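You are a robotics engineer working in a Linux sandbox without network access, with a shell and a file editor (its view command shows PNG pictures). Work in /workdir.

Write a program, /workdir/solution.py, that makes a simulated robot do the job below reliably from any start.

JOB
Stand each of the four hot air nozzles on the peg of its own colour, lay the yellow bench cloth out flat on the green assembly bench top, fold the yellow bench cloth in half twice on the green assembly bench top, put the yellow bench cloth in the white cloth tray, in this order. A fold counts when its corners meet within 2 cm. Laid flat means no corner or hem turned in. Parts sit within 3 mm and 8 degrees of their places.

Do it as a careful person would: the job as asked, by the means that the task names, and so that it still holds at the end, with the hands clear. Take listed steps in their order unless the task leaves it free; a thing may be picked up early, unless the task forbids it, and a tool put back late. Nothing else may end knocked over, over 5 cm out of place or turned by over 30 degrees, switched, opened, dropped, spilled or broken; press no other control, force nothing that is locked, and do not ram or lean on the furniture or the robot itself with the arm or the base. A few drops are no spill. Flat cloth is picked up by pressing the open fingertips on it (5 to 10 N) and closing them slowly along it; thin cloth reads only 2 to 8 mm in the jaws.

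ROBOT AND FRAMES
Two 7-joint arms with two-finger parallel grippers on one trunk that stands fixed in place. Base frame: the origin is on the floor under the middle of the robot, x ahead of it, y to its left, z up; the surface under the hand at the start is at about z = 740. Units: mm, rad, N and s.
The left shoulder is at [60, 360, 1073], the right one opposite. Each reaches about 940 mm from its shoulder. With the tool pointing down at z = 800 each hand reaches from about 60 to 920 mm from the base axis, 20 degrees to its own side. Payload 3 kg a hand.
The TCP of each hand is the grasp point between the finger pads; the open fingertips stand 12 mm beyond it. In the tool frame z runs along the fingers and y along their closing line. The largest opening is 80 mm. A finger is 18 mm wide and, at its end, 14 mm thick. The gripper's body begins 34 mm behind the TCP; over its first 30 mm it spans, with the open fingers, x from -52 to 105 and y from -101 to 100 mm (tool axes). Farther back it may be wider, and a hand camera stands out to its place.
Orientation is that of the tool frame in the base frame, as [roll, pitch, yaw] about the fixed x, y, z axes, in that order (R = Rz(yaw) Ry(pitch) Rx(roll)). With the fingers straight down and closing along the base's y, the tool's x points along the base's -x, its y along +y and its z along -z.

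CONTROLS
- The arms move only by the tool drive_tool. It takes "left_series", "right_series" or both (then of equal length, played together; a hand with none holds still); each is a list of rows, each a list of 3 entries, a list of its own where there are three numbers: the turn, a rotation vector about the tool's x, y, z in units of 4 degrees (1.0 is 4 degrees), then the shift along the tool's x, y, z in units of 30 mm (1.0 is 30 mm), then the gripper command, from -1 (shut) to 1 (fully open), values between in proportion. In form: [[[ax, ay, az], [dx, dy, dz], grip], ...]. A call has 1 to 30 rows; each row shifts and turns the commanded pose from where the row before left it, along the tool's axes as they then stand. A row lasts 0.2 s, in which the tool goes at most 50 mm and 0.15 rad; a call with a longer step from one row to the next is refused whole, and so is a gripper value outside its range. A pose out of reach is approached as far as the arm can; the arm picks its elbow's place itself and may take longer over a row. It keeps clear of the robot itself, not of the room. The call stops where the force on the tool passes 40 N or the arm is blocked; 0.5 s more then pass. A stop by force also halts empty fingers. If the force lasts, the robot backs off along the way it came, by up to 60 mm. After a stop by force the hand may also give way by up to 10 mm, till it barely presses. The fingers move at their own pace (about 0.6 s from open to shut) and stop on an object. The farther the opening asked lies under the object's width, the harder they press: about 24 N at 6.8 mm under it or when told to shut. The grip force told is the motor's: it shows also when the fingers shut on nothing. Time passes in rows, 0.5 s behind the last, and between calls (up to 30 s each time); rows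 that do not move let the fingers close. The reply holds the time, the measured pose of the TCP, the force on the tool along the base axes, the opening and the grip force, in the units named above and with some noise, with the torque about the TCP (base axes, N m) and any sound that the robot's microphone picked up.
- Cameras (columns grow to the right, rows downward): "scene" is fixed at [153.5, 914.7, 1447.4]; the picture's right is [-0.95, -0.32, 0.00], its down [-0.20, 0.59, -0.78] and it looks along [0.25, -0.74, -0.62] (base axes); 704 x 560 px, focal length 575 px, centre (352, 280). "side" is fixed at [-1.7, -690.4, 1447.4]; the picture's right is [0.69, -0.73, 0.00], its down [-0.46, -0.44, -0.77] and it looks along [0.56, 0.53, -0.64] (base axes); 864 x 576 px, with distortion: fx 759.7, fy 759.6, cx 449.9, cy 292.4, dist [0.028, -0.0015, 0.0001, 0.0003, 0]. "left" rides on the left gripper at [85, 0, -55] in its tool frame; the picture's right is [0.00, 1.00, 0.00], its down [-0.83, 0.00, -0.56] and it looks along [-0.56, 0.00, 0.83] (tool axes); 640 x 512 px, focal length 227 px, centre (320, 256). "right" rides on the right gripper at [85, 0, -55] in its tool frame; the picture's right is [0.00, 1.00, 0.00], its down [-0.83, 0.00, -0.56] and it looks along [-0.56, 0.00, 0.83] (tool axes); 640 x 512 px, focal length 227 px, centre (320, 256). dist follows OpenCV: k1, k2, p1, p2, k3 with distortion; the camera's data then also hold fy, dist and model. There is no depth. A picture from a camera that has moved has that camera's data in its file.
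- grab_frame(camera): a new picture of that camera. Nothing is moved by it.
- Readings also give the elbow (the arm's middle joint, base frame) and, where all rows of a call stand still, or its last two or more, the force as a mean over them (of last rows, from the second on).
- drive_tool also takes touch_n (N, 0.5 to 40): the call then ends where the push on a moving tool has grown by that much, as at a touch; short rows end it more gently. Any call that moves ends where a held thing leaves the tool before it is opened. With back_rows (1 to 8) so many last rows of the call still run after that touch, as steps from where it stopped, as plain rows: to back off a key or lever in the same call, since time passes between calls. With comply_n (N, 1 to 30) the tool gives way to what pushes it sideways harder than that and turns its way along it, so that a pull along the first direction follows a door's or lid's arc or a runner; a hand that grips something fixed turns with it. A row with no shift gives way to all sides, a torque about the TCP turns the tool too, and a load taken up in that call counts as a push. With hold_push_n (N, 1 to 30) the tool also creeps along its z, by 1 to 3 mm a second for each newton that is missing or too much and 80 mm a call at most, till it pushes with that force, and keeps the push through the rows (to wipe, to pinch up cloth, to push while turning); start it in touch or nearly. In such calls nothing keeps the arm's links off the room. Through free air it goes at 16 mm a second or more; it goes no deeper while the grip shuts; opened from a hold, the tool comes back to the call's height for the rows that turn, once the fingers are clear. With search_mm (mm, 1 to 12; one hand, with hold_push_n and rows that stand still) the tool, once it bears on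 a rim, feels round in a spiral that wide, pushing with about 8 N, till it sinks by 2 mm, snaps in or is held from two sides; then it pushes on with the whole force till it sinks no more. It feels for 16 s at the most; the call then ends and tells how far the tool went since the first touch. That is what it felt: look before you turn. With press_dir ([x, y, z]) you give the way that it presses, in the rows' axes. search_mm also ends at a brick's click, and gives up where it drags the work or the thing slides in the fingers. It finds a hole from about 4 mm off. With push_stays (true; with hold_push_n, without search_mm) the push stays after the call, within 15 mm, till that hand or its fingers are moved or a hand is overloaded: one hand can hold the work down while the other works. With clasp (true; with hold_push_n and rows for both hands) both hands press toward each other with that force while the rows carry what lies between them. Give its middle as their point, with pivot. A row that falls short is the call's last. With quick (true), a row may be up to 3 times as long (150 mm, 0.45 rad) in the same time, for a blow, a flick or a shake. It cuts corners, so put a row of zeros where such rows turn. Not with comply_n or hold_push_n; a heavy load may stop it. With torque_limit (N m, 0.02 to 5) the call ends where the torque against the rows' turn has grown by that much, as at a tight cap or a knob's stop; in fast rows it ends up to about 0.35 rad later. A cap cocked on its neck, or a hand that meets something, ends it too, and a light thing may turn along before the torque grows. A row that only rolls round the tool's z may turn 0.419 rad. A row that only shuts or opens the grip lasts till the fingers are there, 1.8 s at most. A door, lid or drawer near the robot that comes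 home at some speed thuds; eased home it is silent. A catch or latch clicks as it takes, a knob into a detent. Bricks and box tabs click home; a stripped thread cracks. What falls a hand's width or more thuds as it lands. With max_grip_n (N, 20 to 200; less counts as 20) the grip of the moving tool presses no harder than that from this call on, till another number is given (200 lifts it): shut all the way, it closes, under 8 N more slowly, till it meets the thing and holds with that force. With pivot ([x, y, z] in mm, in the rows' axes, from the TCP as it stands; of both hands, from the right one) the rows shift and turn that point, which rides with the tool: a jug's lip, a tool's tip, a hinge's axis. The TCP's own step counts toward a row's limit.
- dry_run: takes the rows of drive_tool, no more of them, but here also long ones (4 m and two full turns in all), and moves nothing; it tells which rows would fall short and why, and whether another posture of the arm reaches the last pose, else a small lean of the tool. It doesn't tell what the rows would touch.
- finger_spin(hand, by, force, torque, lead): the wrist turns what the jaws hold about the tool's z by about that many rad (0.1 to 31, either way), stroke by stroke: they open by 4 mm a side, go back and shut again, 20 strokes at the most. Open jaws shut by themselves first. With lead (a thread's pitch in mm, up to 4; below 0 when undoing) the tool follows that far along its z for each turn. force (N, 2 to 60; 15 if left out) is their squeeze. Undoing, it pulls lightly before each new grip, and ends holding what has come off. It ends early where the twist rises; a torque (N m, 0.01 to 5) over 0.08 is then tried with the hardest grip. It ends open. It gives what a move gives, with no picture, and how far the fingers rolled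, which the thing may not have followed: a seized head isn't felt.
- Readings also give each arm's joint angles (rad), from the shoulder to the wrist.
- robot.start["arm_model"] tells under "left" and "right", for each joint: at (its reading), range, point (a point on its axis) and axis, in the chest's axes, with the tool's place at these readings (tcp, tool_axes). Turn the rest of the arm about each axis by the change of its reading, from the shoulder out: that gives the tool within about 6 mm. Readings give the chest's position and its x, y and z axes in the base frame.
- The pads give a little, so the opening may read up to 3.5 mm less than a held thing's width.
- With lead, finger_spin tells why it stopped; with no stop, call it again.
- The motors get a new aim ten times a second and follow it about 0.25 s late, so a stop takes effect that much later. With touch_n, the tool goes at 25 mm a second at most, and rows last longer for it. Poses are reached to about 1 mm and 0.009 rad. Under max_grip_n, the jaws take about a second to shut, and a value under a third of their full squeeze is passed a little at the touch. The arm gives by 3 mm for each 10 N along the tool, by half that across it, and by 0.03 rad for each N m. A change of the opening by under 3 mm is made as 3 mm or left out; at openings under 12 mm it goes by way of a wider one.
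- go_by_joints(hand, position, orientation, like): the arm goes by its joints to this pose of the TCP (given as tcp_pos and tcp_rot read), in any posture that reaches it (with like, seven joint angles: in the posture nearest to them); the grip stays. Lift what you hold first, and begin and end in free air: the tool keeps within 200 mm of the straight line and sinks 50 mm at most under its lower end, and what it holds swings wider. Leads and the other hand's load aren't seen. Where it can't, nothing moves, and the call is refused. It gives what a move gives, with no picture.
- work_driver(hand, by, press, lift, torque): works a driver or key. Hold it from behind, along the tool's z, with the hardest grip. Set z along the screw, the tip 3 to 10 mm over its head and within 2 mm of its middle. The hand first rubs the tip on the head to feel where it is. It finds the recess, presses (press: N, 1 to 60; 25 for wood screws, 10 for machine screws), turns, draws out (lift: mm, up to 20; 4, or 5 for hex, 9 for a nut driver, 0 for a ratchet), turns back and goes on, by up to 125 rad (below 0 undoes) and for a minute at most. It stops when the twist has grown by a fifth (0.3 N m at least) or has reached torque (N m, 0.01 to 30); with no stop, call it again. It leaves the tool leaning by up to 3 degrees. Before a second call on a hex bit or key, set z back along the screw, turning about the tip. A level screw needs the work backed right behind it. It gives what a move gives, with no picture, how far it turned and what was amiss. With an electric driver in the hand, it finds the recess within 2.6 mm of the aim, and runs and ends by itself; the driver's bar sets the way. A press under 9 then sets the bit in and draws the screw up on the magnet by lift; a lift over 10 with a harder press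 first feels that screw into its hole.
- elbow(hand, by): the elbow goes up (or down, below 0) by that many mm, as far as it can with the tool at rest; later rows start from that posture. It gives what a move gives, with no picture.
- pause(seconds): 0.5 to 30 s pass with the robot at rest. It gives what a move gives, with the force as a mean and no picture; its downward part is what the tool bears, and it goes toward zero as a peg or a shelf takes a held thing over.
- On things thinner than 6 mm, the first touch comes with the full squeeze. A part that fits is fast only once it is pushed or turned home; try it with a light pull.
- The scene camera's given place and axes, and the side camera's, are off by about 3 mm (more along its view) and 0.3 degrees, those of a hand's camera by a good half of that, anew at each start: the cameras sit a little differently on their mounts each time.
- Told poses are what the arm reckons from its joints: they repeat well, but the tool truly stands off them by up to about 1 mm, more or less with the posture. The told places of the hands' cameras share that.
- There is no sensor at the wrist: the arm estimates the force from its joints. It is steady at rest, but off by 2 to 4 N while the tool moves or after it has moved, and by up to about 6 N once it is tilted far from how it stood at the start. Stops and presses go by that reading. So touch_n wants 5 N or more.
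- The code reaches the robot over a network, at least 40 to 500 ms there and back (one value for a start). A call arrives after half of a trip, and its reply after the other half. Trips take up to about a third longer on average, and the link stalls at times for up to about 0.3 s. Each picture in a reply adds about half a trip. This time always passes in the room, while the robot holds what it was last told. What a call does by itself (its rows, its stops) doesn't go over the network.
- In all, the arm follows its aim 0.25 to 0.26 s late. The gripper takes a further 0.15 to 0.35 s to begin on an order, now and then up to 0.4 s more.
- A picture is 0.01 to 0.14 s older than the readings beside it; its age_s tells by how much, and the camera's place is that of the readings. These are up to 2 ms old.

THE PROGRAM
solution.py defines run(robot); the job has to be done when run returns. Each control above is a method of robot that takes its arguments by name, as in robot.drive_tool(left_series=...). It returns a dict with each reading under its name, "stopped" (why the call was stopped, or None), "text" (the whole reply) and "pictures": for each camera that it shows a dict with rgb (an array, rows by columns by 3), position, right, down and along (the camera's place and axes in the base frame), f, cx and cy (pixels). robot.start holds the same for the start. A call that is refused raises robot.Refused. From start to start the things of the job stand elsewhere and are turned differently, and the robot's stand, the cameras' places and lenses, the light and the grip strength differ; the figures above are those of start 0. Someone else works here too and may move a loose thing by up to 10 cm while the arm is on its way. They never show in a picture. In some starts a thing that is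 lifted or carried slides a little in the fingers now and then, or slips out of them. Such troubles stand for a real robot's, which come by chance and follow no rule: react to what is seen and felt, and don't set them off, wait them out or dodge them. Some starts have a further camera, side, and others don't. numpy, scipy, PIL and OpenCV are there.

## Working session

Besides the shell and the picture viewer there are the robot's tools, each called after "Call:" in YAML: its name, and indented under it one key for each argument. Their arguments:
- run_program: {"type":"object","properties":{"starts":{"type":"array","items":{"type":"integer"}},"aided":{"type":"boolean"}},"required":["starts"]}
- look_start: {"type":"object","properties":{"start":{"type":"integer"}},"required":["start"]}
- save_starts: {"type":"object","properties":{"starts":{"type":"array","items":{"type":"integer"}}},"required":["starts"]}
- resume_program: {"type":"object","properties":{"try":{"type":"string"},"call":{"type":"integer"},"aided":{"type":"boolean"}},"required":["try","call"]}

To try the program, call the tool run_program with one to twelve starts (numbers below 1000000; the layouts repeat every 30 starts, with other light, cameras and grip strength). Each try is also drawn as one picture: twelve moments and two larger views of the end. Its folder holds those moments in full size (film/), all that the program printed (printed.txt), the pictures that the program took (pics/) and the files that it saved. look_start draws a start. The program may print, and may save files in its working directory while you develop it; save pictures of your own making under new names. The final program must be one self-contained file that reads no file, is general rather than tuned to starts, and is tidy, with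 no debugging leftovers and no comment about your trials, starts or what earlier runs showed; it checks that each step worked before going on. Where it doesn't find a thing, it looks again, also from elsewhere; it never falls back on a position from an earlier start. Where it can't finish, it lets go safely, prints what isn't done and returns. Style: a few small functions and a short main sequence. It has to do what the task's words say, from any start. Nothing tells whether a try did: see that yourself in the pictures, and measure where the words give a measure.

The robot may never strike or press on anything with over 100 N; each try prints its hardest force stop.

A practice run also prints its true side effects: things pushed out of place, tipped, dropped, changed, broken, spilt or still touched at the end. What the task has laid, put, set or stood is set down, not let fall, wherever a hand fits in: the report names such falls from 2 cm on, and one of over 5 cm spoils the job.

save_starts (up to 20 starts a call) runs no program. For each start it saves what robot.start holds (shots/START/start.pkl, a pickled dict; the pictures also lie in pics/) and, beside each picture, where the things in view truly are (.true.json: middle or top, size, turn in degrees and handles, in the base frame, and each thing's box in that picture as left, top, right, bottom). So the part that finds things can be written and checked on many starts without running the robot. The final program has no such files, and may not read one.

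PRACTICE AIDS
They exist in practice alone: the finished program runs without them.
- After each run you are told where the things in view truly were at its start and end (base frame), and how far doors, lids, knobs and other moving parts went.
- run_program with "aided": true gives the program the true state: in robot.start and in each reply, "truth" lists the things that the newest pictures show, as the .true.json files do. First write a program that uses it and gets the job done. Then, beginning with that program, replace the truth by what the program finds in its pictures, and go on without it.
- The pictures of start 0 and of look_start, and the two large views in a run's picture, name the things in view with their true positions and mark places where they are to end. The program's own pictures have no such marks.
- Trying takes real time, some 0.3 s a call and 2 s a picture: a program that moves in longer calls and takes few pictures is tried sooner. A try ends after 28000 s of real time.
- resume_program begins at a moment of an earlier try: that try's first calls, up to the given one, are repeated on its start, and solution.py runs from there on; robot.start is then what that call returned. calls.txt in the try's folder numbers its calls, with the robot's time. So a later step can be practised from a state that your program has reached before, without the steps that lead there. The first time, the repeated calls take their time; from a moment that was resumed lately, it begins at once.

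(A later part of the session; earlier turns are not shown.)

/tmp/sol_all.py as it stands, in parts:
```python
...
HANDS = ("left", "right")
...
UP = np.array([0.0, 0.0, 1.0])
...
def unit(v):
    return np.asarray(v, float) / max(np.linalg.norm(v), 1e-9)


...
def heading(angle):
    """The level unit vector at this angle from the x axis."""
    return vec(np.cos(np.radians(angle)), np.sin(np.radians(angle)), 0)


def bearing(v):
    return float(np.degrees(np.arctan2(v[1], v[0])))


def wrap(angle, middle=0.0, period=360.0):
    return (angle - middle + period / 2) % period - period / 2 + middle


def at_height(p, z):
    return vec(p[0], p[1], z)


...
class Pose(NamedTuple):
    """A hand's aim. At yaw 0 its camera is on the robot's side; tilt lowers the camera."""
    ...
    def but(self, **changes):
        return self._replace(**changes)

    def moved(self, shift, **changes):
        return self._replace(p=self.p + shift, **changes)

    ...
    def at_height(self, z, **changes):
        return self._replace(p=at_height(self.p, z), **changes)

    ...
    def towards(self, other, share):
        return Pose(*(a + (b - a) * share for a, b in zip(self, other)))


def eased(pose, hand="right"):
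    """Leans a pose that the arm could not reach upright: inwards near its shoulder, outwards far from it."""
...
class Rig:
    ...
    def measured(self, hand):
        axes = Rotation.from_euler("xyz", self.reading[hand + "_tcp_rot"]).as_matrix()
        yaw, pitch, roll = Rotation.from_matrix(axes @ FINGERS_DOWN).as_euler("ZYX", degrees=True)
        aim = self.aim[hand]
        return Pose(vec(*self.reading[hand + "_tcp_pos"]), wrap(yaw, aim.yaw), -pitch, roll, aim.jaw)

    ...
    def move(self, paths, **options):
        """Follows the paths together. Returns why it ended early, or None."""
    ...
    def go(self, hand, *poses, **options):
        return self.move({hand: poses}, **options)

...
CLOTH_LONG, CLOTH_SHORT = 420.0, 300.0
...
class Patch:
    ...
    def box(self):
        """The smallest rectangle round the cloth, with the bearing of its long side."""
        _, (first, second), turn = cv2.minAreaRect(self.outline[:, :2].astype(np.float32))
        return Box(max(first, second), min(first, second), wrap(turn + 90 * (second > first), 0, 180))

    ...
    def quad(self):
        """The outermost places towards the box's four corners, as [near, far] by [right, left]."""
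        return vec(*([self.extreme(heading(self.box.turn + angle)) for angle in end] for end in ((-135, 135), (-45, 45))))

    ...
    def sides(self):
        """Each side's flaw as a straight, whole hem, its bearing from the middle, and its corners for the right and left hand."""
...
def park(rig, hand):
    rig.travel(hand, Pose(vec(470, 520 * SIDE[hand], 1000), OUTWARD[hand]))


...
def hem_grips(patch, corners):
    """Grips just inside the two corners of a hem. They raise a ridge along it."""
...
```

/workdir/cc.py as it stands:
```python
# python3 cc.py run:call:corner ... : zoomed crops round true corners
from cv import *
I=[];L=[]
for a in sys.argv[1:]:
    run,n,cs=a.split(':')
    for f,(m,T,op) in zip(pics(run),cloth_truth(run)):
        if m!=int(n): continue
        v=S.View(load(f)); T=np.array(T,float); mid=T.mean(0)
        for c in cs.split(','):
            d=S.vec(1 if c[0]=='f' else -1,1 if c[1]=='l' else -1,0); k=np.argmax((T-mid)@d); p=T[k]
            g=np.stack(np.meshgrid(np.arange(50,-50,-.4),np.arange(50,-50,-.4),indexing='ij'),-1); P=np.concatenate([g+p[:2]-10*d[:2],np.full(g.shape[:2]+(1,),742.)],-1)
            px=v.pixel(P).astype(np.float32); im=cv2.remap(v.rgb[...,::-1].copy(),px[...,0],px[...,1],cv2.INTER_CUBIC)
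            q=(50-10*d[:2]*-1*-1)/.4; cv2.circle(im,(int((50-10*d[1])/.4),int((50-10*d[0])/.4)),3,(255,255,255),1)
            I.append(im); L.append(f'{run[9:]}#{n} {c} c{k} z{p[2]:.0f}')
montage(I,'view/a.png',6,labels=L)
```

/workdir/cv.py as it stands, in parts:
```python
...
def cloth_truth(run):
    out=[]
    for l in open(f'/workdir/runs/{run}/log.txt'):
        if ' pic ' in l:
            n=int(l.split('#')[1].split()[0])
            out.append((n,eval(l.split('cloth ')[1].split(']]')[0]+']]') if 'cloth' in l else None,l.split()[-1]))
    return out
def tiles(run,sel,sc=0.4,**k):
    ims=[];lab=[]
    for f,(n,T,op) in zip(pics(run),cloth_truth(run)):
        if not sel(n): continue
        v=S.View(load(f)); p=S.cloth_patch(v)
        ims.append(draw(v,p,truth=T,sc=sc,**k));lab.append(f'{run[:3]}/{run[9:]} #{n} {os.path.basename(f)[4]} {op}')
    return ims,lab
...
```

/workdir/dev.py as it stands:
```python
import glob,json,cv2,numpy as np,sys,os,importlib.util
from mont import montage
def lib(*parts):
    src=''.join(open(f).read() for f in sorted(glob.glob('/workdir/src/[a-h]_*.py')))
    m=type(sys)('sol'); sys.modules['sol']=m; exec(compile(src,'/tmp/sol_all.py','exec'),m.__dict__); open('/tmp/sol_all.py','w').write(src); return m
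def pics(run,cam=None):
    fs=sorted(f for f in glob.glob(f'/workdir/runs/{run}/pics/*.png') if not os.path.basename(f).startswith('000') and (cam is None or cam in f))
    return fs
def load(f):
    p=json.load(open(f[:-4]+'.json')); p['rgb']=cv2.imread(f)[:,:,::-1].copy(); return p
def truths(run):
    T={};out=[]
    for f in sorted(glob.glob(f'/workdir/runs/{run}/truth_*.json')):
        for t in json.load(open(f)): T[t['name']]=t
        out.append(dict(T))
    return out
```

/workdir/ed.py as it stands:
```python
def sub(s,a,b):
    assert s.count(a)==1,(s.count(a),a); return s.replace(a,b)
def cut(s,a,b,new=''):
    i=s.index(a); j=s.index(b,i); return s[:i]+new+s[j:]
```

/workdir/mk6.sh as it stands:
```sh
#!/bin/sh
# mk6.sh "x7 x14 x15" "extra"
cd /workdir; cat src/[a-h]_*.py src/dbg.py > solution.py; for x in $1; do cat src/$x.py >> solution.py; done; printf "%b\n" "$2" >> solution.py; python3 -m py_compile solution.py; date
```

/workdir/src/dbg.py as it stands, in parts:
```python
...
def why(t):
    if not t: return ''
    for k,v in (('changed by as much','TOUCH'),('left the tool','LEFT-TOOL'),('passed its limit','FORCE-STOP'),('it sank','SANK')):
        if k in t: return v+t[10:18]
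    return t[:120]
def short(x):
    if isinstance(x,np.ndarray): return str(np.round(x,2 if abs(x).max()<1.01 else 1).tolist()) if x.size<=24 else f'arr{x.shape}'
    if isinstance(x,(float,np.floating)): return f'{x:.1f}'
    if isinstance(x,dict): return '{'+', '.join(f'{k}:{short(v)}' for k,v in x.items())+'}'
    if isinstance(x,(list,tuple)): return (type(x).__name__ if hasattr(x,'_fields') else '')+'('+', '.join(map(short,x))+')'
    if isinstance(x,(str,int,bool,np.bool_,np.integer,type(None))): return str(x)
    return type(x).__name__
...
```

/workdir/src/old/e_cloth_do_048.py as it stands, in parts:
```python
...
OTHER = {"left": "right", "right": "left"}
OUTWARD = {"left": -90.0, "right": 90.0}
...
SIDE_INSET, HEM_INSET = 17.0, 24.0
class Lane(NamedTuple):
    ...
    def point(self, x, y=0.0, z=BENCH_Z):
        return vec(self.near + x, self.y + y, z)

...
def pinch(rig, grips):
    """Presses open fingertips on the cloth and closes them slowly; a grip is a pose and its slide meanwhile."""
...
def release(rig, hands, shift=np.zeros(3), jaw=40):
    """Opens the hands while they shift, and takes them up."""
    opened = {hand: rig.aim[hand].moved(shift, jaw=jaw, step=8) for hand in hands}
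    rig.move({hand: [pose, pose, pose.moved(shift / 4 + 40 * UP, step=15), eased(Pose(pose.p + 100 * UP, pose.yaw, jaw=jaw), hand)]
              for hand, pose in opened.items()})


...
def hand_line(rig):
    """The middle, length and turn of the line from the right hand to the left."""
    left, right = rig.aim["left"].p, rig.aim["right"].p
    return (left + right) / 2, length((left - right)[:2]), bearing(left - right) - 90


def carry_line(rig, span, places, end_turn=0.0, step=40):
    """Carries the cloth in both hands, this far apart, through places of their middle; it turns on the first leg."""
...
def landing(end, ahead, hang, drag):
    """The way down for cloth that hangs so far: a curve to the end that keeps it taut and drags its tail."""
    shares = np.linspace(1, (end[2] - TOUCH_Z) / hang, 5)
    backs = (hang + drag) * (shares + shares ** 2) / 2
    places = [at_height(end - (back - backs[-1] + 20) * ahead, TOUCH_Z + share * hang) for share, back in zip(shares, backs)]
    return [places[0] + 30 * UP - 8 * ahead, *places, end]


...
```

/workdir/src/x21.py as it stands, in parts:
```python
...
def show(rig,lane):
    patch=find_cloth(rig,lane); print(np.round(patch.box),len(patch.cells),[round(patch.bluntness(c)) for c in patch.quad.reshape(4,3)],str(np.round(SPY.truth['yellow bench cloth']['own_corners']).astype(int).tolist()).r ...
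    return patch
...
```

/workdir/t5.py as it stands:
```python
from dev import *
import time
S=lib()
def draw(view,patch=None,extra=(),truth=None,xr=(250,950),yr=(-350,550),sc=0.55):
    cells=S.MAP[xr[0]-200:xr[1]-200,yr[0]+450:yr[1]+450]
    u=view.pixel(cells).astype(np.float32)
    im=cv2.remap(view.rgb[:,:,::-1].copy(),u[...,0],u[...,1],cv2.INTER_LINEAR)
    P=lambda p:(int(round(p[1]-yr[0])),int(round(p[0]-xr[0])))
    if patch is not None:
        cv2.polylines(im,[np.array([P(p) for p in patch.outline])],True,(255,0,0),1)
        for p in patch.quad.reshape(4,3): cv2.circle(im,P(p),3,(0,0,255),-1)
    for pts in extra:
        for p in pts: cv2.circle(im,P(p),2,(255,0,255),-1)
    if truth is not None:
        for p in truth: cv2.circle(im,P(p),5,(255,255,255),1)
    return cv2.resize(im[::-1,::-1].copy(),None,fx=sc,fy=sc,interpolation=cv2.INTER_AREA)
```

View /workdir/view/a.png

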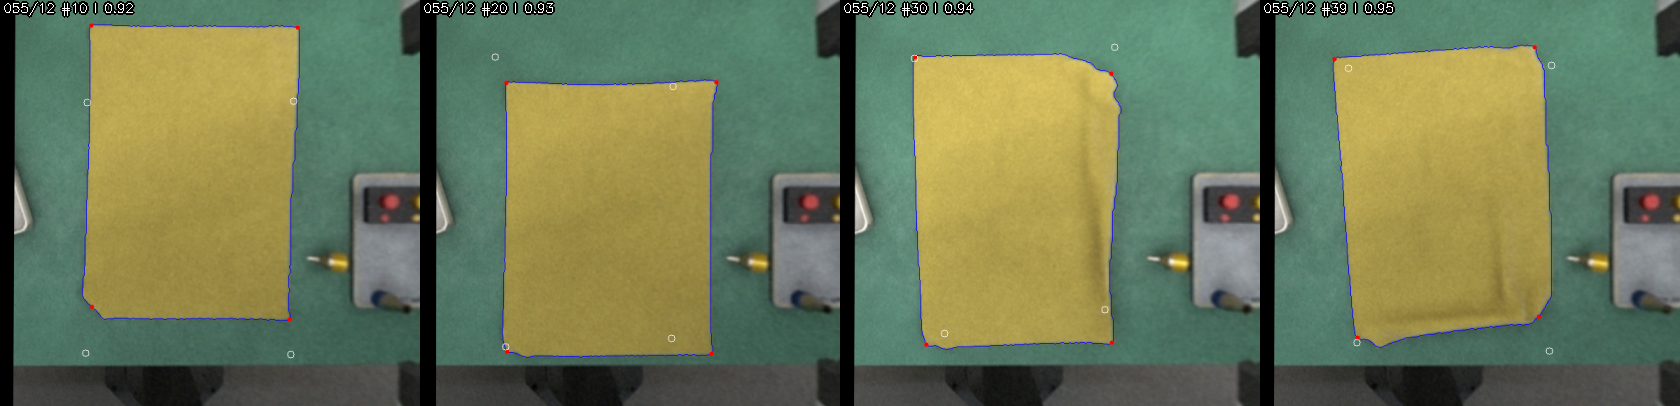

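```bash
cd /workdir && sed -n '/^def smooth/,/^def [a-r]/p' src/old/e_cloth_do_048.py | head -40; sed -n '/^def clearance/,/^def /p' src/c_noz_do.py; sed -n '/^def obstacles/,/^def /p' src/c_noz_do.py; grep -n "def pics" -A4 dev.py; ls runs/055_start12/pics
cat > src/x23.py <<'EOF'
def wipe(rig, hand, pin, start, end, jaw=0):
    yaw=wrap(bearing(end-start),OUTWARD[hand],180)
    w=Pose(at_height(start,752.5),yaw,jaw=jaw); p=Pose(at_height(pin,751.5),OUTWARD[OTHER[hand]],jaw=0)
    def down(q): return [q.at_height(850),q.at_height(772),q.at_height(757,step=8),q.but(step=2)]
    e=w.but(p=at_height(end,752.5),step=10)
    s=rig.move({hand:down(w)+[e,e.at_height(775,step=12),eased(e.at_height(860,step=45),hand)],OTHER[hand]:down(p)+[p,p.at_height(775,step=12),eased(p.at_height(860),OTHER[hand])]})
    if s: print(why(s))
def wipe_corner(rig,patch,corner):
    k=(bearing(corner-patch.middle)-patch.box.turn)//90*90
    out=heading(patch.box.turn+45+k); hand='left' if out[1]>0 else 'right'
    wipe(rig,hand,corner-330*unit(corner-patch.middle),corner-55*out,corner+45*out)
def spread(rig, lane, direction, span):
    middle, _, turn = hand_line(rig)
    ahead, end_turn = heading(direction), wrap(direction,turn,180)
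    hang = (CLOTH_SHORT if direction % 180 else CLOTH_LONG) - HEM_INSET
    places = landing(lane.point(212, 0, 768) + ((hang - HEM_INSET) / 2 - 20) * ahead, ahead, hang, 25)
    carry_line(rig, span, [at_height(middle, 850)], turn)
    carry_line(rig, span, [at_height((middle+places[0])/2,places[0][2]), *places], end_turn)
    release(rig,HANDS,15*ahead,50)
def experiment(rig,lane,patch):
    _,d,r,l=list(patch.sides())[0]; pinch(rig,hem_grips(patch,{'left':l,'right':r})); spread(rig,lane,d+180,hand_line(rig)[1]+3); patch=show(rig,lane)
    for c in patch.quad[0]: wipe_corner(rig,patch,c)
    patch=show(rig,lane)
    for c in patch.quad[1]: wipe_corner(rig,patch,c)
    patch=show(rig,lane)
EOF
./mk6.sh "x7 x21 x22 x23" "START=12"
```

```text
def smooth(rig, lane, patch):
    """Draws one end outwards under shut fingertips that wipe out to its corners, which unrolls the other end too."""
    end = int(patch.middle[0] < lane.near + 238)
    outward, aside = (2 * end - 1) * heading(patch.box.turn), heading(patch.box.turn + 90)
    draw = np.clip(abs(patch.quad[end, :, 0].mean() - lane.near - (5, 480)[end]), 25, 70)
    paths = {}
    for hand, corner in zip(("right", "left"), patch.quad[end]):
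        place = patch.edge(corner - 60 * outward - 36 * SIDE[hand] * aside, outward) - 12 * outward
        places = [place + out * outward + wide * SIDE[hand] * aside for out, wide in ((0, 0), (draw - 6, 3), (draw, 46))]
        wipe = [eased(Pose(place, patch.box.turn + OUTWARD[hand], jaw=0, step=8), hand).touching(BENCH_Z) for place in places]
        above = [wipe[0].moved(rise * UP, step=45) for rise in (100, 22)]
        paths[hand] = [*above, *wipe, wipe[-1].moved(25 * UP, step=12), wipe[-1].moved(120 * UP, step=45)]
    rig.move(paths)


def lay_out(rig, lane, patch, favoured):
def clearance(pose, balls):
    """The least gap between the hand (fingertips, fingers, body, block, camera) and the balls."""
    half = pose.jaw / 2
    low = vec([-10, half, -10], [-12, half, -36], [-22, 0, -130], [-53, 0, -90], [70, 0, -90])
    high = vec([10, half + 15, 12], [12, half + 27, -10], [22, 101, -34], [-22, 20, -45], [115, 18, -46])
    local = (balls[:, :3] - pose.p) @ pose.axes
    local[:, 1] = abs(local[:, 1])
    outside = np.maximum(np.maximum(low[:, None] - local, local - high[:, None]), 0)
    return float((np.linalg.norm(outside, axis=-1) - balls[:, 3]).min())


def best_grasp(nozzle, site, balls):
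def obstacles(site, nozzles):
    """Balls (x, y, z, radius) that stand for the rack, the panel's edge and the nozzles."""
    balls = [(*site.rack.point(x, y, RACK_Z - 7), 7) for x in (-23, 15) for y in range(-81, 82, 9)]
    balls += [(*site.panel.point(x, y, PANEL_Z - 4), 4) for x in (-145, 37) for y in range(-96, 97, 8)]
    balls += [(*site.panel.point(x, y, PANEL_Z - 4), 4) for x in range(-145, 38, 8) for y in (-96, 96)]
    balls += [(*nozzle.point(height), radius) for nozzle in nozzles for height, radius in ((8, 15), (24, 9), (37, 7))]
    return vec(*balls)


def clearance(pose, balls):
6:def pics(run,cam=None):
7-    fs=sorted(f for f in glob.glob(f'/workdir/runs/{run}/pics/*.png') if not os.path.basename(f).startswith('000') and (cam is None or cam in f))
8-    return fs
9-def load(f):
10-    p=json.load(open(f[:-4]+'.json')); p['rgb']=cv2.imread(f)[:,:,::-1].copy(); return p
068_left.json
068_left.png
081_left.json
081_left.png
094_left.json
094_left.png
106_left.json
106_left.png
117_left.json
117_left.png
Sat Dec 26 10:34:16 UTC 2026
```

Call:
resume_program:
  try: "036_start12"
  call: 49
  aided: true

```text
start 12: the program ran to its end; ended at 198 s after 22 calls; force stops 0; side effects: none; picture: runs/056_start12/film.png
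truly, at the start (base frame, mm): fine nozzle middle [522.0, -399.0, 769.0], turned -161.0 degrees; small nozzle middle [513.0, -159.0, 751.0], turned 156.0 degrees; medium nozzle middle [460.0, -378.0, 769.0], turned -34.0 degrees; wide nozzle middle [453.0, -236.0, 769.0], turned 112.0 degrees; yellow bench cloth middle [602.0, 69.0, 760.0], its own corners [[662.0, 72.0, 741.0], [674.0, -6.0, 759.0], [538.0, 7.0, 742.0], [629.0, 208.0, 742.0]], 21% lying open; green assembly bench top top [700.0, 60.0, 740.0], turned -90.0 degrees; white cloth tray top [658.0, 394.0, 744.0], turned 108.0 degrees; nozzle rack middle [585.0, -300.0, 760.0], turned -90.0 degrees; nozzle panel middle [535.0, -300.0, 744.0], turned -90.0 degrees; cloth tray middle [658.0, 394.0, 755.0], turned -72.0 degrees
truly, at the end (base frame, mm): fine nozzle middle [522.0, -399.0, 769.0], turned -161.0 degrees; small nozzle middle [551.0, -161.0, 751.0], turned 14.0 degrees; medium nozzle middle [460.0, -378.0, 769.0], turned -34.0 degrees; wide nozzle middle [453.0, -236.0, 769.0], turned 112.0 degrees; yellow bench cloth middle [606.0, -24.0, 742.0], its own corners [[389.0, 81.0, 741.0], [427.0, -196.0, 750.0], [827.0, -130.0, 741.0], [761.0, 132.0, 752.0]], 92% lying open; green assembly bench top top [700.0, 60.0, 740.0], turned -90.0 degrees; white cloth tray top [658.0, 394.0, 744.0], turned 108.0 degrees; nozzle panel middle [535.0, -300.0, 744.0], turned -90.0 degrees; nozzle rack middle [585.0, -300.0, 760.0], turned -90.0 degrees
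o 2.6 2.6  8.5 7.0
[398. 301.   2.] 115398 [0, 1, 2, 19] [[428,176,744],[428,-118,753],[787,-111,741],[762,162,752]]
[425. 297.   6.] 98256 [-37, -2, 3, 20] [[348,38,741],[349,-161,754],[749,-124,741],[710,143,752]]
[426. 312.  12.] 115662 [-4, 3, 7, 18] [[389,81,741],[427,-196,750],[827,-130,741],[761,132,752]]
```

```bash
cd /workdir; python3 - <<'EOF'
import re
s=open('cv.py').read()
s=s.replace("    for f,(n,T,op) in zip(pics(run),cloth_truth(run)):","    ct=cloth_truth(run)\n    for f,(n,T,op) in zip(pics(run)[-len(ct):],ct):")
open('cv.py','w').write(s)
s=open('cc.py').read()
s=s.replace("zip(pics(run),cloth_truth(run))","zip(pics(run)[-len(cloth_truth(run)):],cloth_truth(run))")
open('cc.py','w').write(s)
EOF
Y=-300,300 X=300,880 python3 cv.py 0.9 3 056_start12; cut -c1-200 runs/056_start12/log.txt | sed 's/ q\[[^]]*\]//g' | tail -22
```

```text
3
[  20] #4 t=135.0 drive  |l [813.3, 155.2, 844.6] F[0.8, -1.0, -1.1] o2.6 |r [808.1, -111.8, 845.8] F[-0.6, 0.3, 0.8] o2.6
[  40] #5 t=141.8 drive  |l [423.8, 162.2, 764.9] F[0.9, 0.1, 1.0] o2.6 |r [423.8, -105.9, 763.0] F[-0.2, 0.2, 0.1] o2.6 
[  45] #6 t=144.2 drive  |l [409.5, 162.3, 863.6] F[1.2, 0.3, -0.4] o49.5 |r [409.2, -105.5, 862.8] F[0.7, 0.8, 0.0] o49.8 
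[  47] #7 t=147.0 drive  |r [469.4, -520.7, 997.2] F[-0.1, 2.0, 0.7] o79.9 
[  49] #8 t=149.3 drive  |l [585.0, 30.2, 1095.5] F[0.1, -0.7, -0.7] o79.5 
[  51] #9 t=151.2 go_by  |l [584.2, 28.8, 1099.6] F[1.1, 0.6, -0.6] o79.5 
[  53] #10 pic left cloth [[428, 176, 744], [428, -118, 753], [787, -111, 741], [762, 162, 752]] 0.92
   SEE box [398.5, 301.3, 1.9] mid [595.1, 31.5] area 115398 blunt 0/1/2/19 flaw 25/3/56/33 L [386.6, 369.4] W [293.9, 288.4] [] meet [274, 294, 334, 359, 436, 460] 0.92
[  66] #11 t=158.6 drive  |l [661.2, 84.0, 774.9] F[-0.5, 0.5, -0.7] o0.0 |r [370.3, -154.7, 770.1] F[-0.4, 0.0, -0.8] o0.0 q[0.5, 0.3, 0.1, 2.8, -0.2, 0.1, -0.1
[  69] #12 t=160.6 drive  |l [660.7, 84.1, 859.9] F[-1.0, -0.3, 0.9] o0.0 |r [371.1, -154.5, 855.0] F[-0.1, 0.8, 0.5] o0.0
[  79] #13 t=168.1 drive  |l [366.7, 203.5, 860.2] F[-0.3, 0.5, 0.0] o0.0 |r [665.9, -21.3, 855.9] F[-0.3, 2.1, 1.7] o0.0 q[0.3, 0.7, 0.3, 1.6, -0.2, 0.8, -0.9
[  82] #14 t=172.4 drive  |r [470.3, -520.0, 997.3] F[-0.2, 0.9, -0.2] o79.9 
[  85] #15 t=175.8 drive  |l [583.5, 30.1, 1100.8] F[1.1, 1.1, 1.0] o79.9 
[  86] #16 pic left cloth [[348, 38, 741], [349, -161, 754], [749, -124, 741], [710, 143, 752]] 0.78
   SEE box [424.9, 297.1, 5.8] mid [568.8, -7.5] area 98256 blunt -37/-2/3/20 flaw 34/137/50/17 L [406.8, 397.8] W [204.6, 271.2] [] meet [199, 270, 377, 402, 432, 472] 0.78
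[  97] #17 t=183.1 drive  |l [471.7, 55.4, 754.2] F[1.2, 1.7, 3.3] o0.0 |r [783.0, -149.0, 753.3] F[-4.0, 4.3, 7.7] o0.0 
[ 101] #18 t=185.4 drive  |l [471.9, 54.6, 861.1] F[0.4, 0.0, 0.1] o0.0 |r [783.4, -151.9, 856.5] F[0.2, 0.7, 0.6] o0.0 
[ 112] #19 t=191.9 drive  |l [758.7, 180.9, 861.1] F[0.7, 0.2, -1.2] o0.0 |r [490.8, -81.8, 856.2] F[-0.3, 0.4, 0.7] o0.0 
[ 114] #20 t=194.9 drive  |r [469.7, -520.5, 998.5] F[0.5, 1.8, 0.1] o79.9 
[ 117] #21 t=197.2 drive  |l [583.3, 29.8, 1100.7] F[1.1, 0.6, 0.0] o79.9 
[ 119] #22 pic left cloth [[389, 81, 741], [427, -196, 750], [827, -130, 741], [761, 132, 752]] 0.92
   SEE box [426.0, 311.9, 11.7] mid [609.1, -26.1] area 115662 blunt -4/3/7/18 flaw 31/17/45/19 L [409.3, 382.0] W [281.7, 281.4] [] meet [270, 280, 376, 406, 468, 486] 0.92
```

View /workdir/view/a.png

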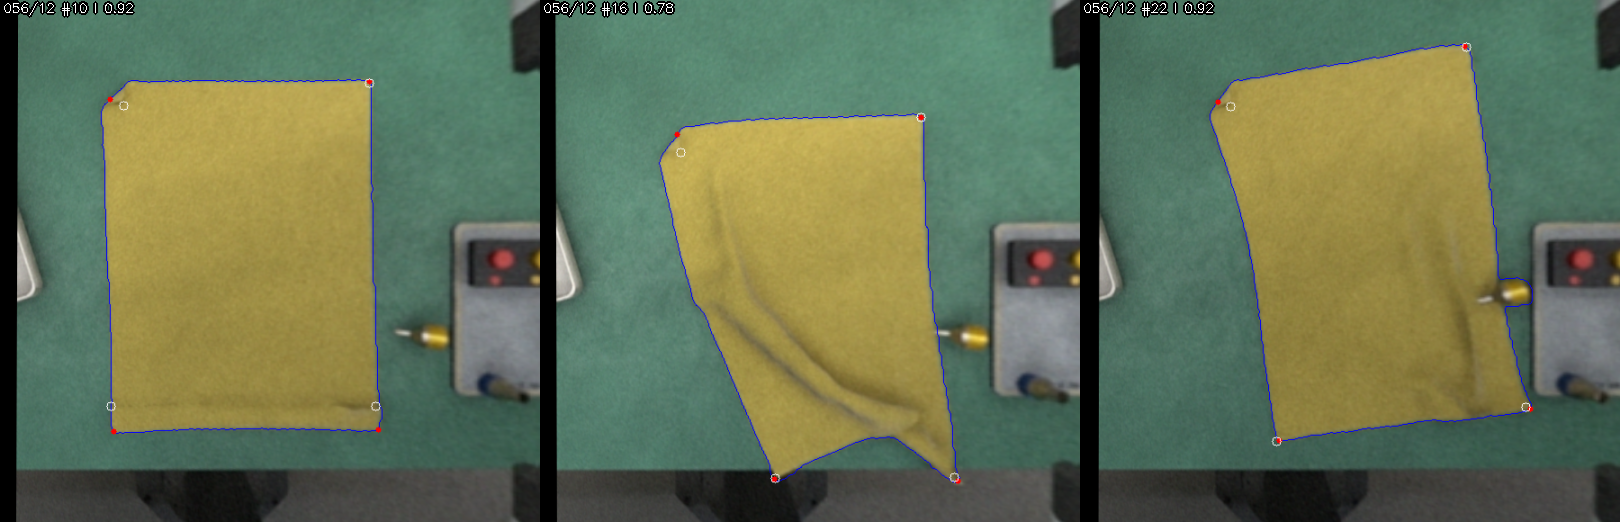

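```bash
cd /workdir && python3 - <<'EOF'
from ed import *
s=open('src/x23.py').read()
s=cut(s,'def wipe(','def wipe_corner','''def wipe(rig, hand, pin, start, end, jaw=0):
    yaw=wrap(bearing(end-start),OUTWARD[hand],180)
    w=Pose(at_height(start,WZ),yaw,jaw=jaw); p=Pose(at_height(pin,PZ),OUTWARD[OTHER[hand]],jaw=20)
    def down(q): return [q.at_height(850),q.at_height(772),q.at_height(757,step=8),q.but(step=3),q]
    e=w.but(p=at_height(end,WZ),step=10)
    def rep(s): print(why(s),[(rig.reading[h+'_tcp_pos'][2],rig.reading[h+'_force']) for h in (hand,OTHER[hand])])
    rep(rig.move({hand:down(w),OTHER[hand]:down(p)}))
    rep(rig.move({hand:[w.towards(e,0.4).but(step=10)]}))
    rig.move({hand:[e,e.at_height(775,step=12),eased(e.at_height(860,step=45),hand)],OTHER[hand]:[p,p.at_height(775,step=12),eased(p.at_height(860),OTHER[hand])]})
''')
open('src/x23.py','w').write(s)
EOF
./mk6.sh "x7 x21 x22 x23" "START=12; WZ=753.5; PZ=747"
```

```text
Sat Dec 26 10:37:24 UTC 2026
```

Call:
resume_program:
  try: "036_start12"
  call: 49
  aided: true

```text
start 12: the program ran to its end; ended at 205 s after 28 calls; force stops 0; side effects: none; picture: runs/057_start12/film.png
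truly, at the start (base frame, mm): fine nozzle middle [522.0, -399.0, 769.0], turned -161.0 degrees; small nozzle middle [513.0, -159.0, 751.0], turned 156.0 degrees; medium nozzle middle [460.0, -378.0, 769.0], turned -34.0 degrees; wide nozzle middle [453.0, -236.0, 769.0], turned 112.0 degrees; yellow bench cloth middle [602.0, 69.0, 760.0], its own corners [[662.0, 72.0, 741.0], [674.0, -6.0, 759.0], [538.0, 7.0, 742.0], [629.0, 208.0, 742.0]], 21% lying open; green assembly bench top top [700.0, 60.0, 740.0], turned -90.0 degrees; white cloth tray top [658.0, 394.0, 744.0], turned 108.0 degrees; nozzle rack middle [585.0, -300.0, 760.0], turned -90.0 degrees; nozzle panel middle [535.0, -300.0, 744.0], turned -90.0 degrees; cloth tray middle [658.0, 394.0, 755.0], turned -72.0 degrees
truly, at the end (base frame, mm): fine nozzle middle [522.0, -399.0, 769.0], turned -161.0 degrees; small nozzle middle [508.0, -159.0, 751.0], turned 163.0 degrees; medium nozzle middle [460.0, -378.0, 769.0], turned -34.0 degrees; wide nozzle middle [453.0, -236.0, 769.0], turned 112.0 degrees; yellow bench cloth middle [626.0, 7.0, 742.0], its own corners [[417.0, 133.0, 741.0], [432.0, -156.0, 742.0], [839.0, -117.0, 741.0], [795.0, 150.0, 752.0]], 94% lying open; green assembly bench top top [700.0, 60.0, 740.0], turned -90.0 degrees; white cloth tray top [658.0, 394.0, 744.0], turned 108.0 degrees; nozzle panel middle [535.0, -300.0, 744.0], turned -90.0 degrees; nozzle rack middle [585.0, -300.0, 760.0], turned -90.0 degrees
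o 3.6 2.6  7.4 7.3
[397. 302.   2.] 115068 [2, 1, 2, 19] [[426,176,744],[427,-118,753],[786,-112,741],[761,162,752]]
 [(753.8, [-3.9, -1.4, 14.2]), (753.7, [-6.2, 3.0, 22.3])]
 [(754.0, [2.8, 4.0, 8.2]), (753.7, [-6.6, 3.0, 22.9])]
 [(752.5, [0.7, 0.0, 5.8]), (753.0, [-1.1, -1.6, 17.9])]
 [(752.6, [1.9, -1.1, 1.1]), (753.0, [-1.2, -1.8, 18.0])]
[405. 298.   2.] 95161 [-26, 4, 4, 19] [[374,62,741],[403,-126,766],[760,-121,741],[750,151,752]]
 [(753.2, [-0.2, -0.4, 5.6]), (754.0, [-3.7, 5.0, 15.4])]
 [(753.3, [-1.1, 2.7, 6.8]), (754.0, [-4.0, 5.5, 15.9])]
 [(754.0, [-2.3, -0.3, 4.7]), (753.2, [-6.9, -6.1, 22.0])]
 [(754.2, [-1.9, -0.8, 3.3]), (753.2, [-6.9, -6.5, 22.9])]
[421. 298.   5.] 117674 [4, 2, 2, 16] [[417,133,741],[432,-156,742],[839,-117,741],[795,150,752]]
```

```bash
cd /workdir; Y=-300,300 X=300,880 python3 cv.py 0.9 3 057_start12
```

```text
3
```

View /workdir/view/a.png

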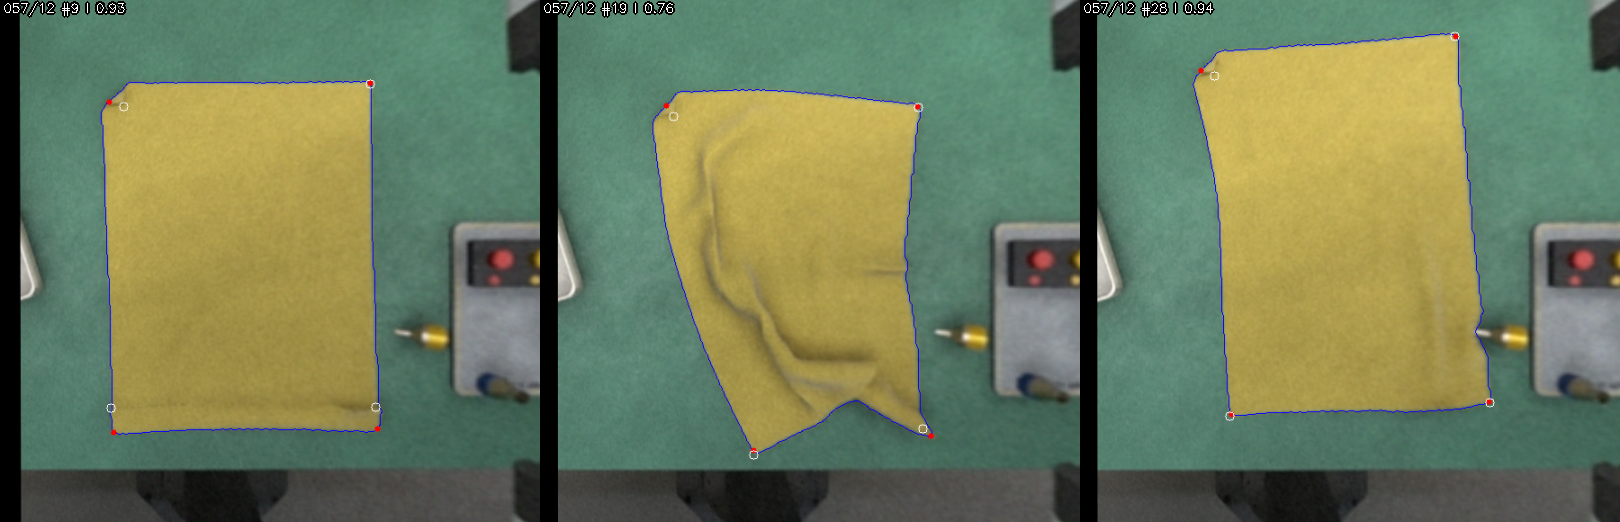

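```bash
cd /workdir && cat > src/x24.py <<'EOF'
def plough(rig, strokes):
    base={h:Pose(at_height(e-50*o,757),wrap(bearing(o),OUTWARD[h]/2,180),jaw=0) for h,(e,o,r) in strokes.items()}
    rig.move({h:[p.at_height(850),p.at_height(772),p.but(step=8),p] for h,p in base.items()})
    d={h:rig.measured(h).p[2]-757 for h in base}
    rig.move({h:[p.at_height(751.5,step=3),p.at_height(751.5)] for h,p in base.items()})
    z={h:rig.measured(h).p[2]+HOVER-d[h] for h in base}; print(short(d),short(z))
    paths={}
    for h,(e,o,r) in strokes.items():
        paths[h]=[base[h].but(p=at_height(e+(s-9)*o,z[h]+u),step=6) for s,u in ((-41,0),(-r+4,0),(-r+14,0.4*r),(6,0.4*r),(r,1),(r+20,1))]
        paths[h]+=[paths[h][-1].moved(25*UP,step=12),eased(paths[h][-1].moved(110*UP,step=45),h)]
    rig.move(paths)
def experiment(rig,lane,patch):
    _,d,r,l=list(patch.sides())[0]; pinch(rig,hem_grips(patch,{'left':l,'right':r})); spread(rig,lane,d+180,hand_line(rig)[1]+3); patch=show(rig,lane)
    t=patch.box.turn; r,l=patch.quad[0]; a=unit(l-r)
    plough(rig,{'left':(l-22*a,heading(t+180),25),'right':(r+22*a,heading(t+180),25)})
    park(rig,'right')
    plough(rig,{'left':(patch.quad[1,1],heading(t+45),18)})
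    patch=show(rig,lane)
    plough(rig,{'left':((l+r)/2,heading(t+180),25)})
    patch=show(rig,lane)
EOF
./mk6.sh "x7 x21 x22 x23 x24" "START=12; HOVER=1.2"
```

```text
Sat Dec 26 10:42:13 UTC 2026
```

Call:
resume_program:
  try: "036_start12"
  call: 49
  aided: true

```text
start 12: the program ran to its end; ended at 203 s after 26 calls; force stops 1, the hardest at 40 N; side effects: none; picture: runs/058_start12/film.png
truly, at the start (base frame, mm): fine nozzle middle [522.0, -399.0, 769.0], turned -161.0 degrees; small nozzle middle [513.0, -159.0, 751.0], turned 156.0 degrees; medium nozzle middle [460.0, -378.0, 769.0], turned -34.0 degrees; wide nozzle middle [453.0, -236.0, 769.0], turned 112.0 degrees; yellow bench cloth middle [602.0, 69.0, 760.0], its own corners [[662.0, 72.0, 741.0], [674.0, -6.0, 759.0], [538.0, 7.0, 742.0], [629.0, 208.0, 742.0]], 21% lying open; green assembly bench top top [700.0, 60.0, 740.0], turned -90.0 degrees; white cloth tray top [658.0, 394.0, 744.0], turned 108.0 degrees; nozzle rack middle [585.0, -300.0, 760.0], turned -90.0 degrees; nozzle panel middle [535.0, -300.0, 744.0], turned -90.0 degrees; cloth tray middle [658.0, 394.0, 755.0], turned -72.0 degrees
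truly, at the end (base frame, mm): fine nozzle middle [522.0, -399.0, 769.0], turned -161.0 degrees; small nozzle middle [508.0, -159.0, 751.0], turned 163.0 degrees; medium nozzle middle [460.0, -378.0, 769.0], turned -34.0 degrees; wide nozzle middle [453.0, -236.0, 769.0], turned 112.0 degrees; yellow bench cloth middle [581.0, 33.0, 741.0], its own corners [[370.0, 173.0, 741.0], [374.0, -116.0, 741.0], [790.0, -111.0, 741.0], [778.0, 179.0, 758.0]], 99% lying open; green assembly bench top top [700.0, 60.0, 740.0], turned -90.0 degrees; white cloth tray top [658.0, 394.0, 744.0], turned 108.0 degrees; nozzle panel middle [535.0, -300.0, 744.0], turned -90.0 degrees; nozzle rack middle [585.0, -300.0, 760.0], turned -90.0 degrees
o 3.6 2.6  6.1 7.8
[396. 303.   2.] 115042 [0, 2, 2, 19] [[429,176,744],[430,-117,754],[790,-111,741],[763,163,752]]
{left:-2.2, right:-2.2} {left:757.5, right:757.4}
{left:-0.9} {left:756.0}
[421. 302.   1.] 123890 [4, 3, 2, 7] [[370,172,741],[374,-116,741],[790,-111,741],[778,179,758]]
{left:-0.3} {left:755.2}
[423. 301.   1.] 124135 [5, 2, 2, 7] [[370,173,741],[374,-116,741],[790,-111,741],[778,179,758]]
```

```bash
cd /workdir; Y=-300,300 X=300,880 python3 cv.py 0.9 3 058_start12
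```

```text
3
```

View /workdir/view/a.png

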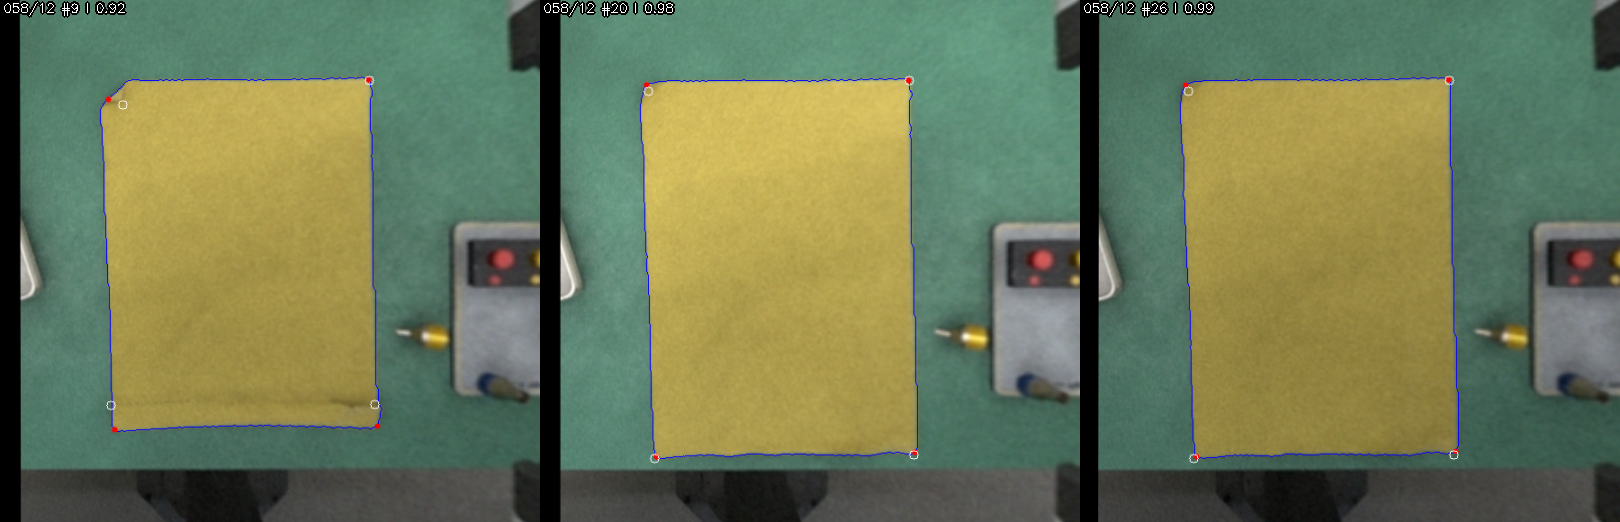

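```bash
cd /workdir && cut -c1-240 runs/058_start12/log.txt | sed 's/ q\[[^]]*\]//g' | sed -n 9,30p
```

```text
[  78] #9 pic left cloth [[429, 176, 744], [430, -117, 754], [790, -111, 741], [763, 163, 752]] 0.92
   SEE box [395.5, 302.9, 1.8] mid [597.7, 31.9] area 115042 blunt 0/2/2/19 flaw 24/6/57/34 L [385.3, 367.0] W [291.8, 290.4] [] meet [276, 293, 334, 360, 435, 461] 0.92
[  84] #10 t=154.6 drive  |l [450.9, 152.0, 754.8] F[-0.5, -0.5, 1.4] o0.0 |r [456.0, -95.9, 754.8] F[-0.5, 0.4, 0.7] o0.0 
[  89] #11 t=156.3 drive FORCE-STOP row 3 ( |l [451.1, 151.8, 754.1] F[-2.2, 2.4, 12.5] o0.0 |r [456.0, -95.6, 754.0] F[-0.8, 1.3, 1.3] o0.0 
[ 104] #12 t=163.1 drive  |l [367.8, 148.9, 867.5] F[0.4, -0.6, 2.7] o0.0 |r [370.7, -98.6, 867.7] F[-0.3, 0.8, 0.5] o0.0 
[ 109] #13 t=167.1 drive  |r [470.2, -519.5, 999.8] F[-1.2, 0.7, 0.5] o79.9 
[ 112] #14 t=169.6 go_by  |r [469.9, -520.4, 1000.3] F[0.3, 0.8, 0.7] o79.9 
[ 118] #15 t=175.8 drive  |l [734.3, 142.2, 756.1] F[0.8, 0.5, 0.4] o0.0 
[ 121] #16 t=177.2 drive  |l [734.9, 142.3, 753.9] F[-0.6, 0.3, 6.3] o0.0 
[ 132] #17 t=182.6 drive  |l [788.8, 200.2, 866.3] F[0.3, 0.5, 1.7] o0.0 
[ 133] #18 t=183.6 drive  |r [469.9, -520.4, 1000.3] F[0.4, 0.5, 1.0] o79.9 
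[ 135] #19 t=186.1 drive  |l [583.1, 29.3, 1099.4] F[0.4, 0.9, -0.4] o79.9 
[ 136] #20 pic left cloth [[370, 172, 741], [374, -116, 741], [790, -111, 741], [778, 179, 758]] 0.98
   SEE box [421.0, 302.4, 1.1] mid [582.5, 32.4] area 123890 blunt 4/3/2/7 flaw 8/10/9/6 L [413.2, 413.3] W [287.4, 291.3] [0] meet [288, 291, 408, 416, 501, 506] 0.98
[ 141] #21 t=191.0 drive  |l [453.7, 28.4, 756.7] F[1.6, 0.3, 1.4] o0.0 
[ 143] #22 t=192.4 drive  |l [454.4, 27.4, 753.7] F[-1.7, 0.7, 10.0] o0.0 
[ 151] #23 t=197.9 drive  |l [368.1, 24.9, 865.3] F[-0.6, 0.5, 0.4] o0.0 
[ 153] #24 t=198.9 drive  |r [469.9, -520.3, 1000.3] F[-0.5, 0.9, 0.8] o79.9 
[ 156] #25 t=202.3 drive  |l [584.5, 29.4, 1099.4] F[-0.3, 0.7, 0.6] o79.9 
[ 158] #26 pic left cloth [[370, 173, 741], [374, -116, 741], [790, -111, 741], [778, 179, 758]] 0.99
   SEE box [422.9, 301.0, 1.5] mid [583.0, 32.3] area 124135 blunt 5/2/2/7 flaw 8/10/8/6 L [413.1, 413.4] W [287.8, 291.9] [0] meet [289, 291, 408, 416, 501, 507] 0.99
```

```bash
cd /workdir && cat > src/x25.py <<'EOF'
def dab(rig,hand,place,o,rows,back=0):
    p=Pose(at_height(place,752),wrap(bearing(o),OUTWARD[hand]/2,180),jaw=0,step=2)
    q=p.moved(-back*o)
    rig.go(hand,p.moved(-30*o).at_height(850,step=45),p.moved(-30*o).at_height(775,step=45),p.moved(-30*o).at_height(760,step=8),p.at_height(758,step=6),p,*[p]*rows,q,q,q.at_height(780,step=10),q.at_height(850,step=45))
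def experiment(rig,lane,patch):
    _,d,r,l=list(patch.sides())[0]; pinch(rig,hem_grips(patch,{'left':l,'right':r})); spread(rig,lane,d+180,hand_line(rig)[1]+3); patch=show(rig,lane)
    t=patch.box.turn; c=patch.quad[1,1]; o=heading(t+45)
    plough(rig,{'left':(c,o,18)})
    show(rig,lane)
    dab(rig,'left',c+14*o,o,25); show(rig,lane)
    dab(rig,'left',c+20*o,o,0,8); show(rig,lane)
EOF
sed -i 's/^PINCH_JAW, SIDE_INSET, HEM_INSET = .*/PINCH_JAW, SIDE_INSET, HEM_INSET = 44.0, 14.0, 31.0/' src/e_cloth_do.py; grep -n "PINCH_JAW" src/e_cloth_do.py
./mk6.sh "x7 x21 x22 x23 x24 x25" "START=12; HOVER=1.8"
```

```text
9:PINCH_JAW, SIDE_INSET, HEM_INSET = 44.0, 14.0, 31.0
69:def ridge_grip(hand, place, direction, jaw=PINCH_JAW, z=PINCH_Z):
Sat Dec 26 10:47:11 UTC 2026
```

Call:
resume_program:
  try: "036_start12"
  call: 49
  aided: true

```text
start 12: the program ran to its end; ended at 198 s after 27 calls; force stops 0; side effects: none; picture: runs/059_start12/film.png
truly, at the start (base frame, mm): fine nozzle middle [522.0, -399.0, 769.0], turned -161.0 degrees; small nozzle middle [513.0, -159.0, 751.0], turned 156.0 degrees; medium nozzle middle [460.0, -378.0, 769.0], turned -34.0 degrees; wide nozzle middle [453.0, -236.0, 769.0], turned 112.0 degrees; yellow bench cloth middle [602.0, 69.0, 760.0], its own corners [[662.0, 72.0, 741.0], [674.0, -6.0, 759.0], [538.0, 7.0, 742.0], [629.0, 208.0, 742.0]], 21% lying open; green assembly bench top top [700.0, 60.0, 740.0], turned -90.0 degrees; white cloth tray top [658.0, 394.0, 744.0], turned 108.0 degrees; nozzle rack middle [585.0, -300.0, 760.0], turned -90.0 degrees; nozzle panel middle [535.0, -300.0, 744.0], turned -90.0 degrees; cloth tray middle [658.0, 394.0, 755.0], turned -72.0 degrees
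truly, at the end (base frame, mm): fine nozzle middle [522.0, -399.0, 769.0], turned -161.0 degrees; small nozzle middle [508.0, -159.0, 751.0], turned 163.0 degrees; medium nozzle middle [460.0, -378.0, 769.0], turned -34.0 degrees; wide nozzle middle [453.0, -236.0, 769.0], turned 112.0 degrees; yellow bench cloth middle [621.0, 55.0, 741.0], its own corners [[466.0, 198.0, 743.0], [467.0, -96.0, 754.0], [825.0, -89.0, 741.0], [803.0, 189.0, 756.0]], 93% lying open; green assembly bench top top [700.0, 60.0, 740.0], turned -90.0 degrees; white cloth tray top [658.0, 394.0, 744.0], turned 108.0 degrees; nozzle panel middle [535.0, -300.0, 744.0], turned -90.0 degrees; nozzle rack middle [585.0, -300.0, 760.0], turned -90.0 degrees
o 7.3 5.6  8.3 5.8
[397. 301.   1.] 114804 [2, 1, 3, 19] [[436,176,743],[431,-117,754],[791,-119,741],[771,156,752]]
{left:-3.3} {left:758.7}
[396. 304.   2.] 115400 [1, 1, 2, 14] [[466,198,743],[467,-96,754],[825,-89,741],[805,191,756]]
[397. 302.   2.] 115373 [1, 1, 2, 14] [[466,198,743],[467,-96,754],[825,-89,741],[805,191,756]]
[395. 301.   2.] 115049 [0, 2, 2, 15] [[466,198,743],[467,-96,754],[825,-89,741],[803,189,756]]
```

```bash
cd /workdir && sed -i 's/^PINCH_JAW, SIDE_INSET, HEM_INSET = .*/PINCH_JAW, SIDE_INSET, HEM_INSET = 36.0, 14.0, 29.0/' src/e_cloth_do.py && python3 - <<'EOF'
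from ed import *
s=open('src/x24.py').read()
s=cut(s,'def plough(','def experiment','''def plough(rig, strokes):
    base={h:Pose(at_height(e-55*o,765),wrap(bearing(o),OUTWARD[h]/2,180),jaw=0) for h,(e,o,r) in strokes.items()}
    rig.move({h:[p.at_height(850),p.at_height(780),p.but(step=8),p] for h,p in base.items()})
    for h in base: rig.aim[h]=rig.measured(h)
    print([short(rig.aim[h].p-base[h].p) for h in base])
    paths={}
    for h,(e,o,r) in strokes.items():
        paths[h]=[base[h].but(p=at_height(e+(s-9)*o,754+HOVER+u),step=6) for s,u in ((-46,0),(-r+4,0),(-r+14,0.4*r),(6,0.4*r),(r,0),(r+20,0))]
    rig.move({h:p[:2] for h,p in paths.items()}); print([rig.measured(h).p[2].round(1) for h in base])
    rig.move({h:p[2:]+[p[-1].moved(25*UP,step=12),eased(p[-1].moved(110*UP,step=45),h)] for h,p in paths.items()})
''')
open('src/x24.py','w').write(s)
EOF
./mk6.sh "x7 x21 x22 x23 x24 x25" "START=12; HOVER=2"
```

```text
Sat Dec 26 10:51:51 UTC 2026
```

Call:
resume_program:
  try: "036_start12"
  call: 49
  aided: true

```text
start 12: the program ran to its end; ended at 193 s after 26 calls; force stops 0; side effects: none; picture: runs/060_start12/film.png
truly, at the start (base frame, mm): fine nozzle middle [522.0, -399.0, 769.0], turned -161.0 degrees; small nozzle middle [513.0, -159.0, 751.0], turned 156.0 degrees; medium nozzle middle [460.0, -378.0, 769.0], turned -34.0 degrees; wide nozzle middle [453.0, -236.0, 769.0], turned 112.0 degrees; yellow bench cloth middle [602.0, 69.0, 760.0], its own corners [[662.0, 72.0, 741.0], [674.0, -6.0, 759.0], [538.0, 7.0, 742.0], [629.0, 208.0, 742.0]], 21% lying open; green assembly bench top top [700.0, 60.0, 740.0], turned -90.0 degrees; white cloth tray top [658.0, 394.0, 744.0], turned 108.0 degrees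; nozzle rack middle [585.0, -300.0, 760.0], turned -90.0 degrees; nozzle panel middle [535.0, -300.0, 744.0], turned -90.0 degrees; cloth tray middle [658.0, 394.0, 755.0], turned -72.0 degrees
truly, at the end (base frame, mm): fine nozzle middle [522.0, -399.0, 769.0], turned -161.0 degrees; small nozzle middle [508.0, -159.0, 751.0], turned 163.0 degrees; medium nozzle middle [460.0, -378.0, 769.0], turned -34.0 degrees; wide nozzle middle [453.0, -236.0, 769.0], turned 112.0 degrees; yellow bench cloth middle [586.0, 33.0, 741.0], its own corners [[430.0, 177.0, 744.0], [431.0, -116.0, 756.0], [791.0, -110.0, 741.0], [781.0, 180.0, 756.0]], 92% lying open; green assembly bench top top [700.0, 60.0, 740.0], turned -90.0 degrees; white cloth tray top [658.0, 394.0, 744.0], turned 108.0 degrees; nozzle panel middle [535.0, -300.0, 744.0], turned -90.0 degrees; nozzle rack middle [585.0, -300.0, 760.0], turned -90.0 degrees
o 2.6 2.6  6.3 7.5
[395. 302.   2.] 115246 [1, 1, 2, 19] [[430,177,744],[432,-116,756],[791,-110,741],[764,163,752]]
['[-0.8, 0.5, -5.3]']
[np.float64(756.0)]
[394. 303.   2.] 115570 [2, 1, 3, 7] [[430,177,744],[431,-116,756],[791,-110,741],[780,179,758]]
[394. 302.   2.] 115471 [0, 2, 2, 5] [[430,177,744],[431,-116,756],[791,-110,741],[781,180,756]]
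[395. 302.   2.] 115451 [1, 1, 2, 6] [[430,177,744],[431,-116,756],[791,-110,741],[781,180,756]]
```

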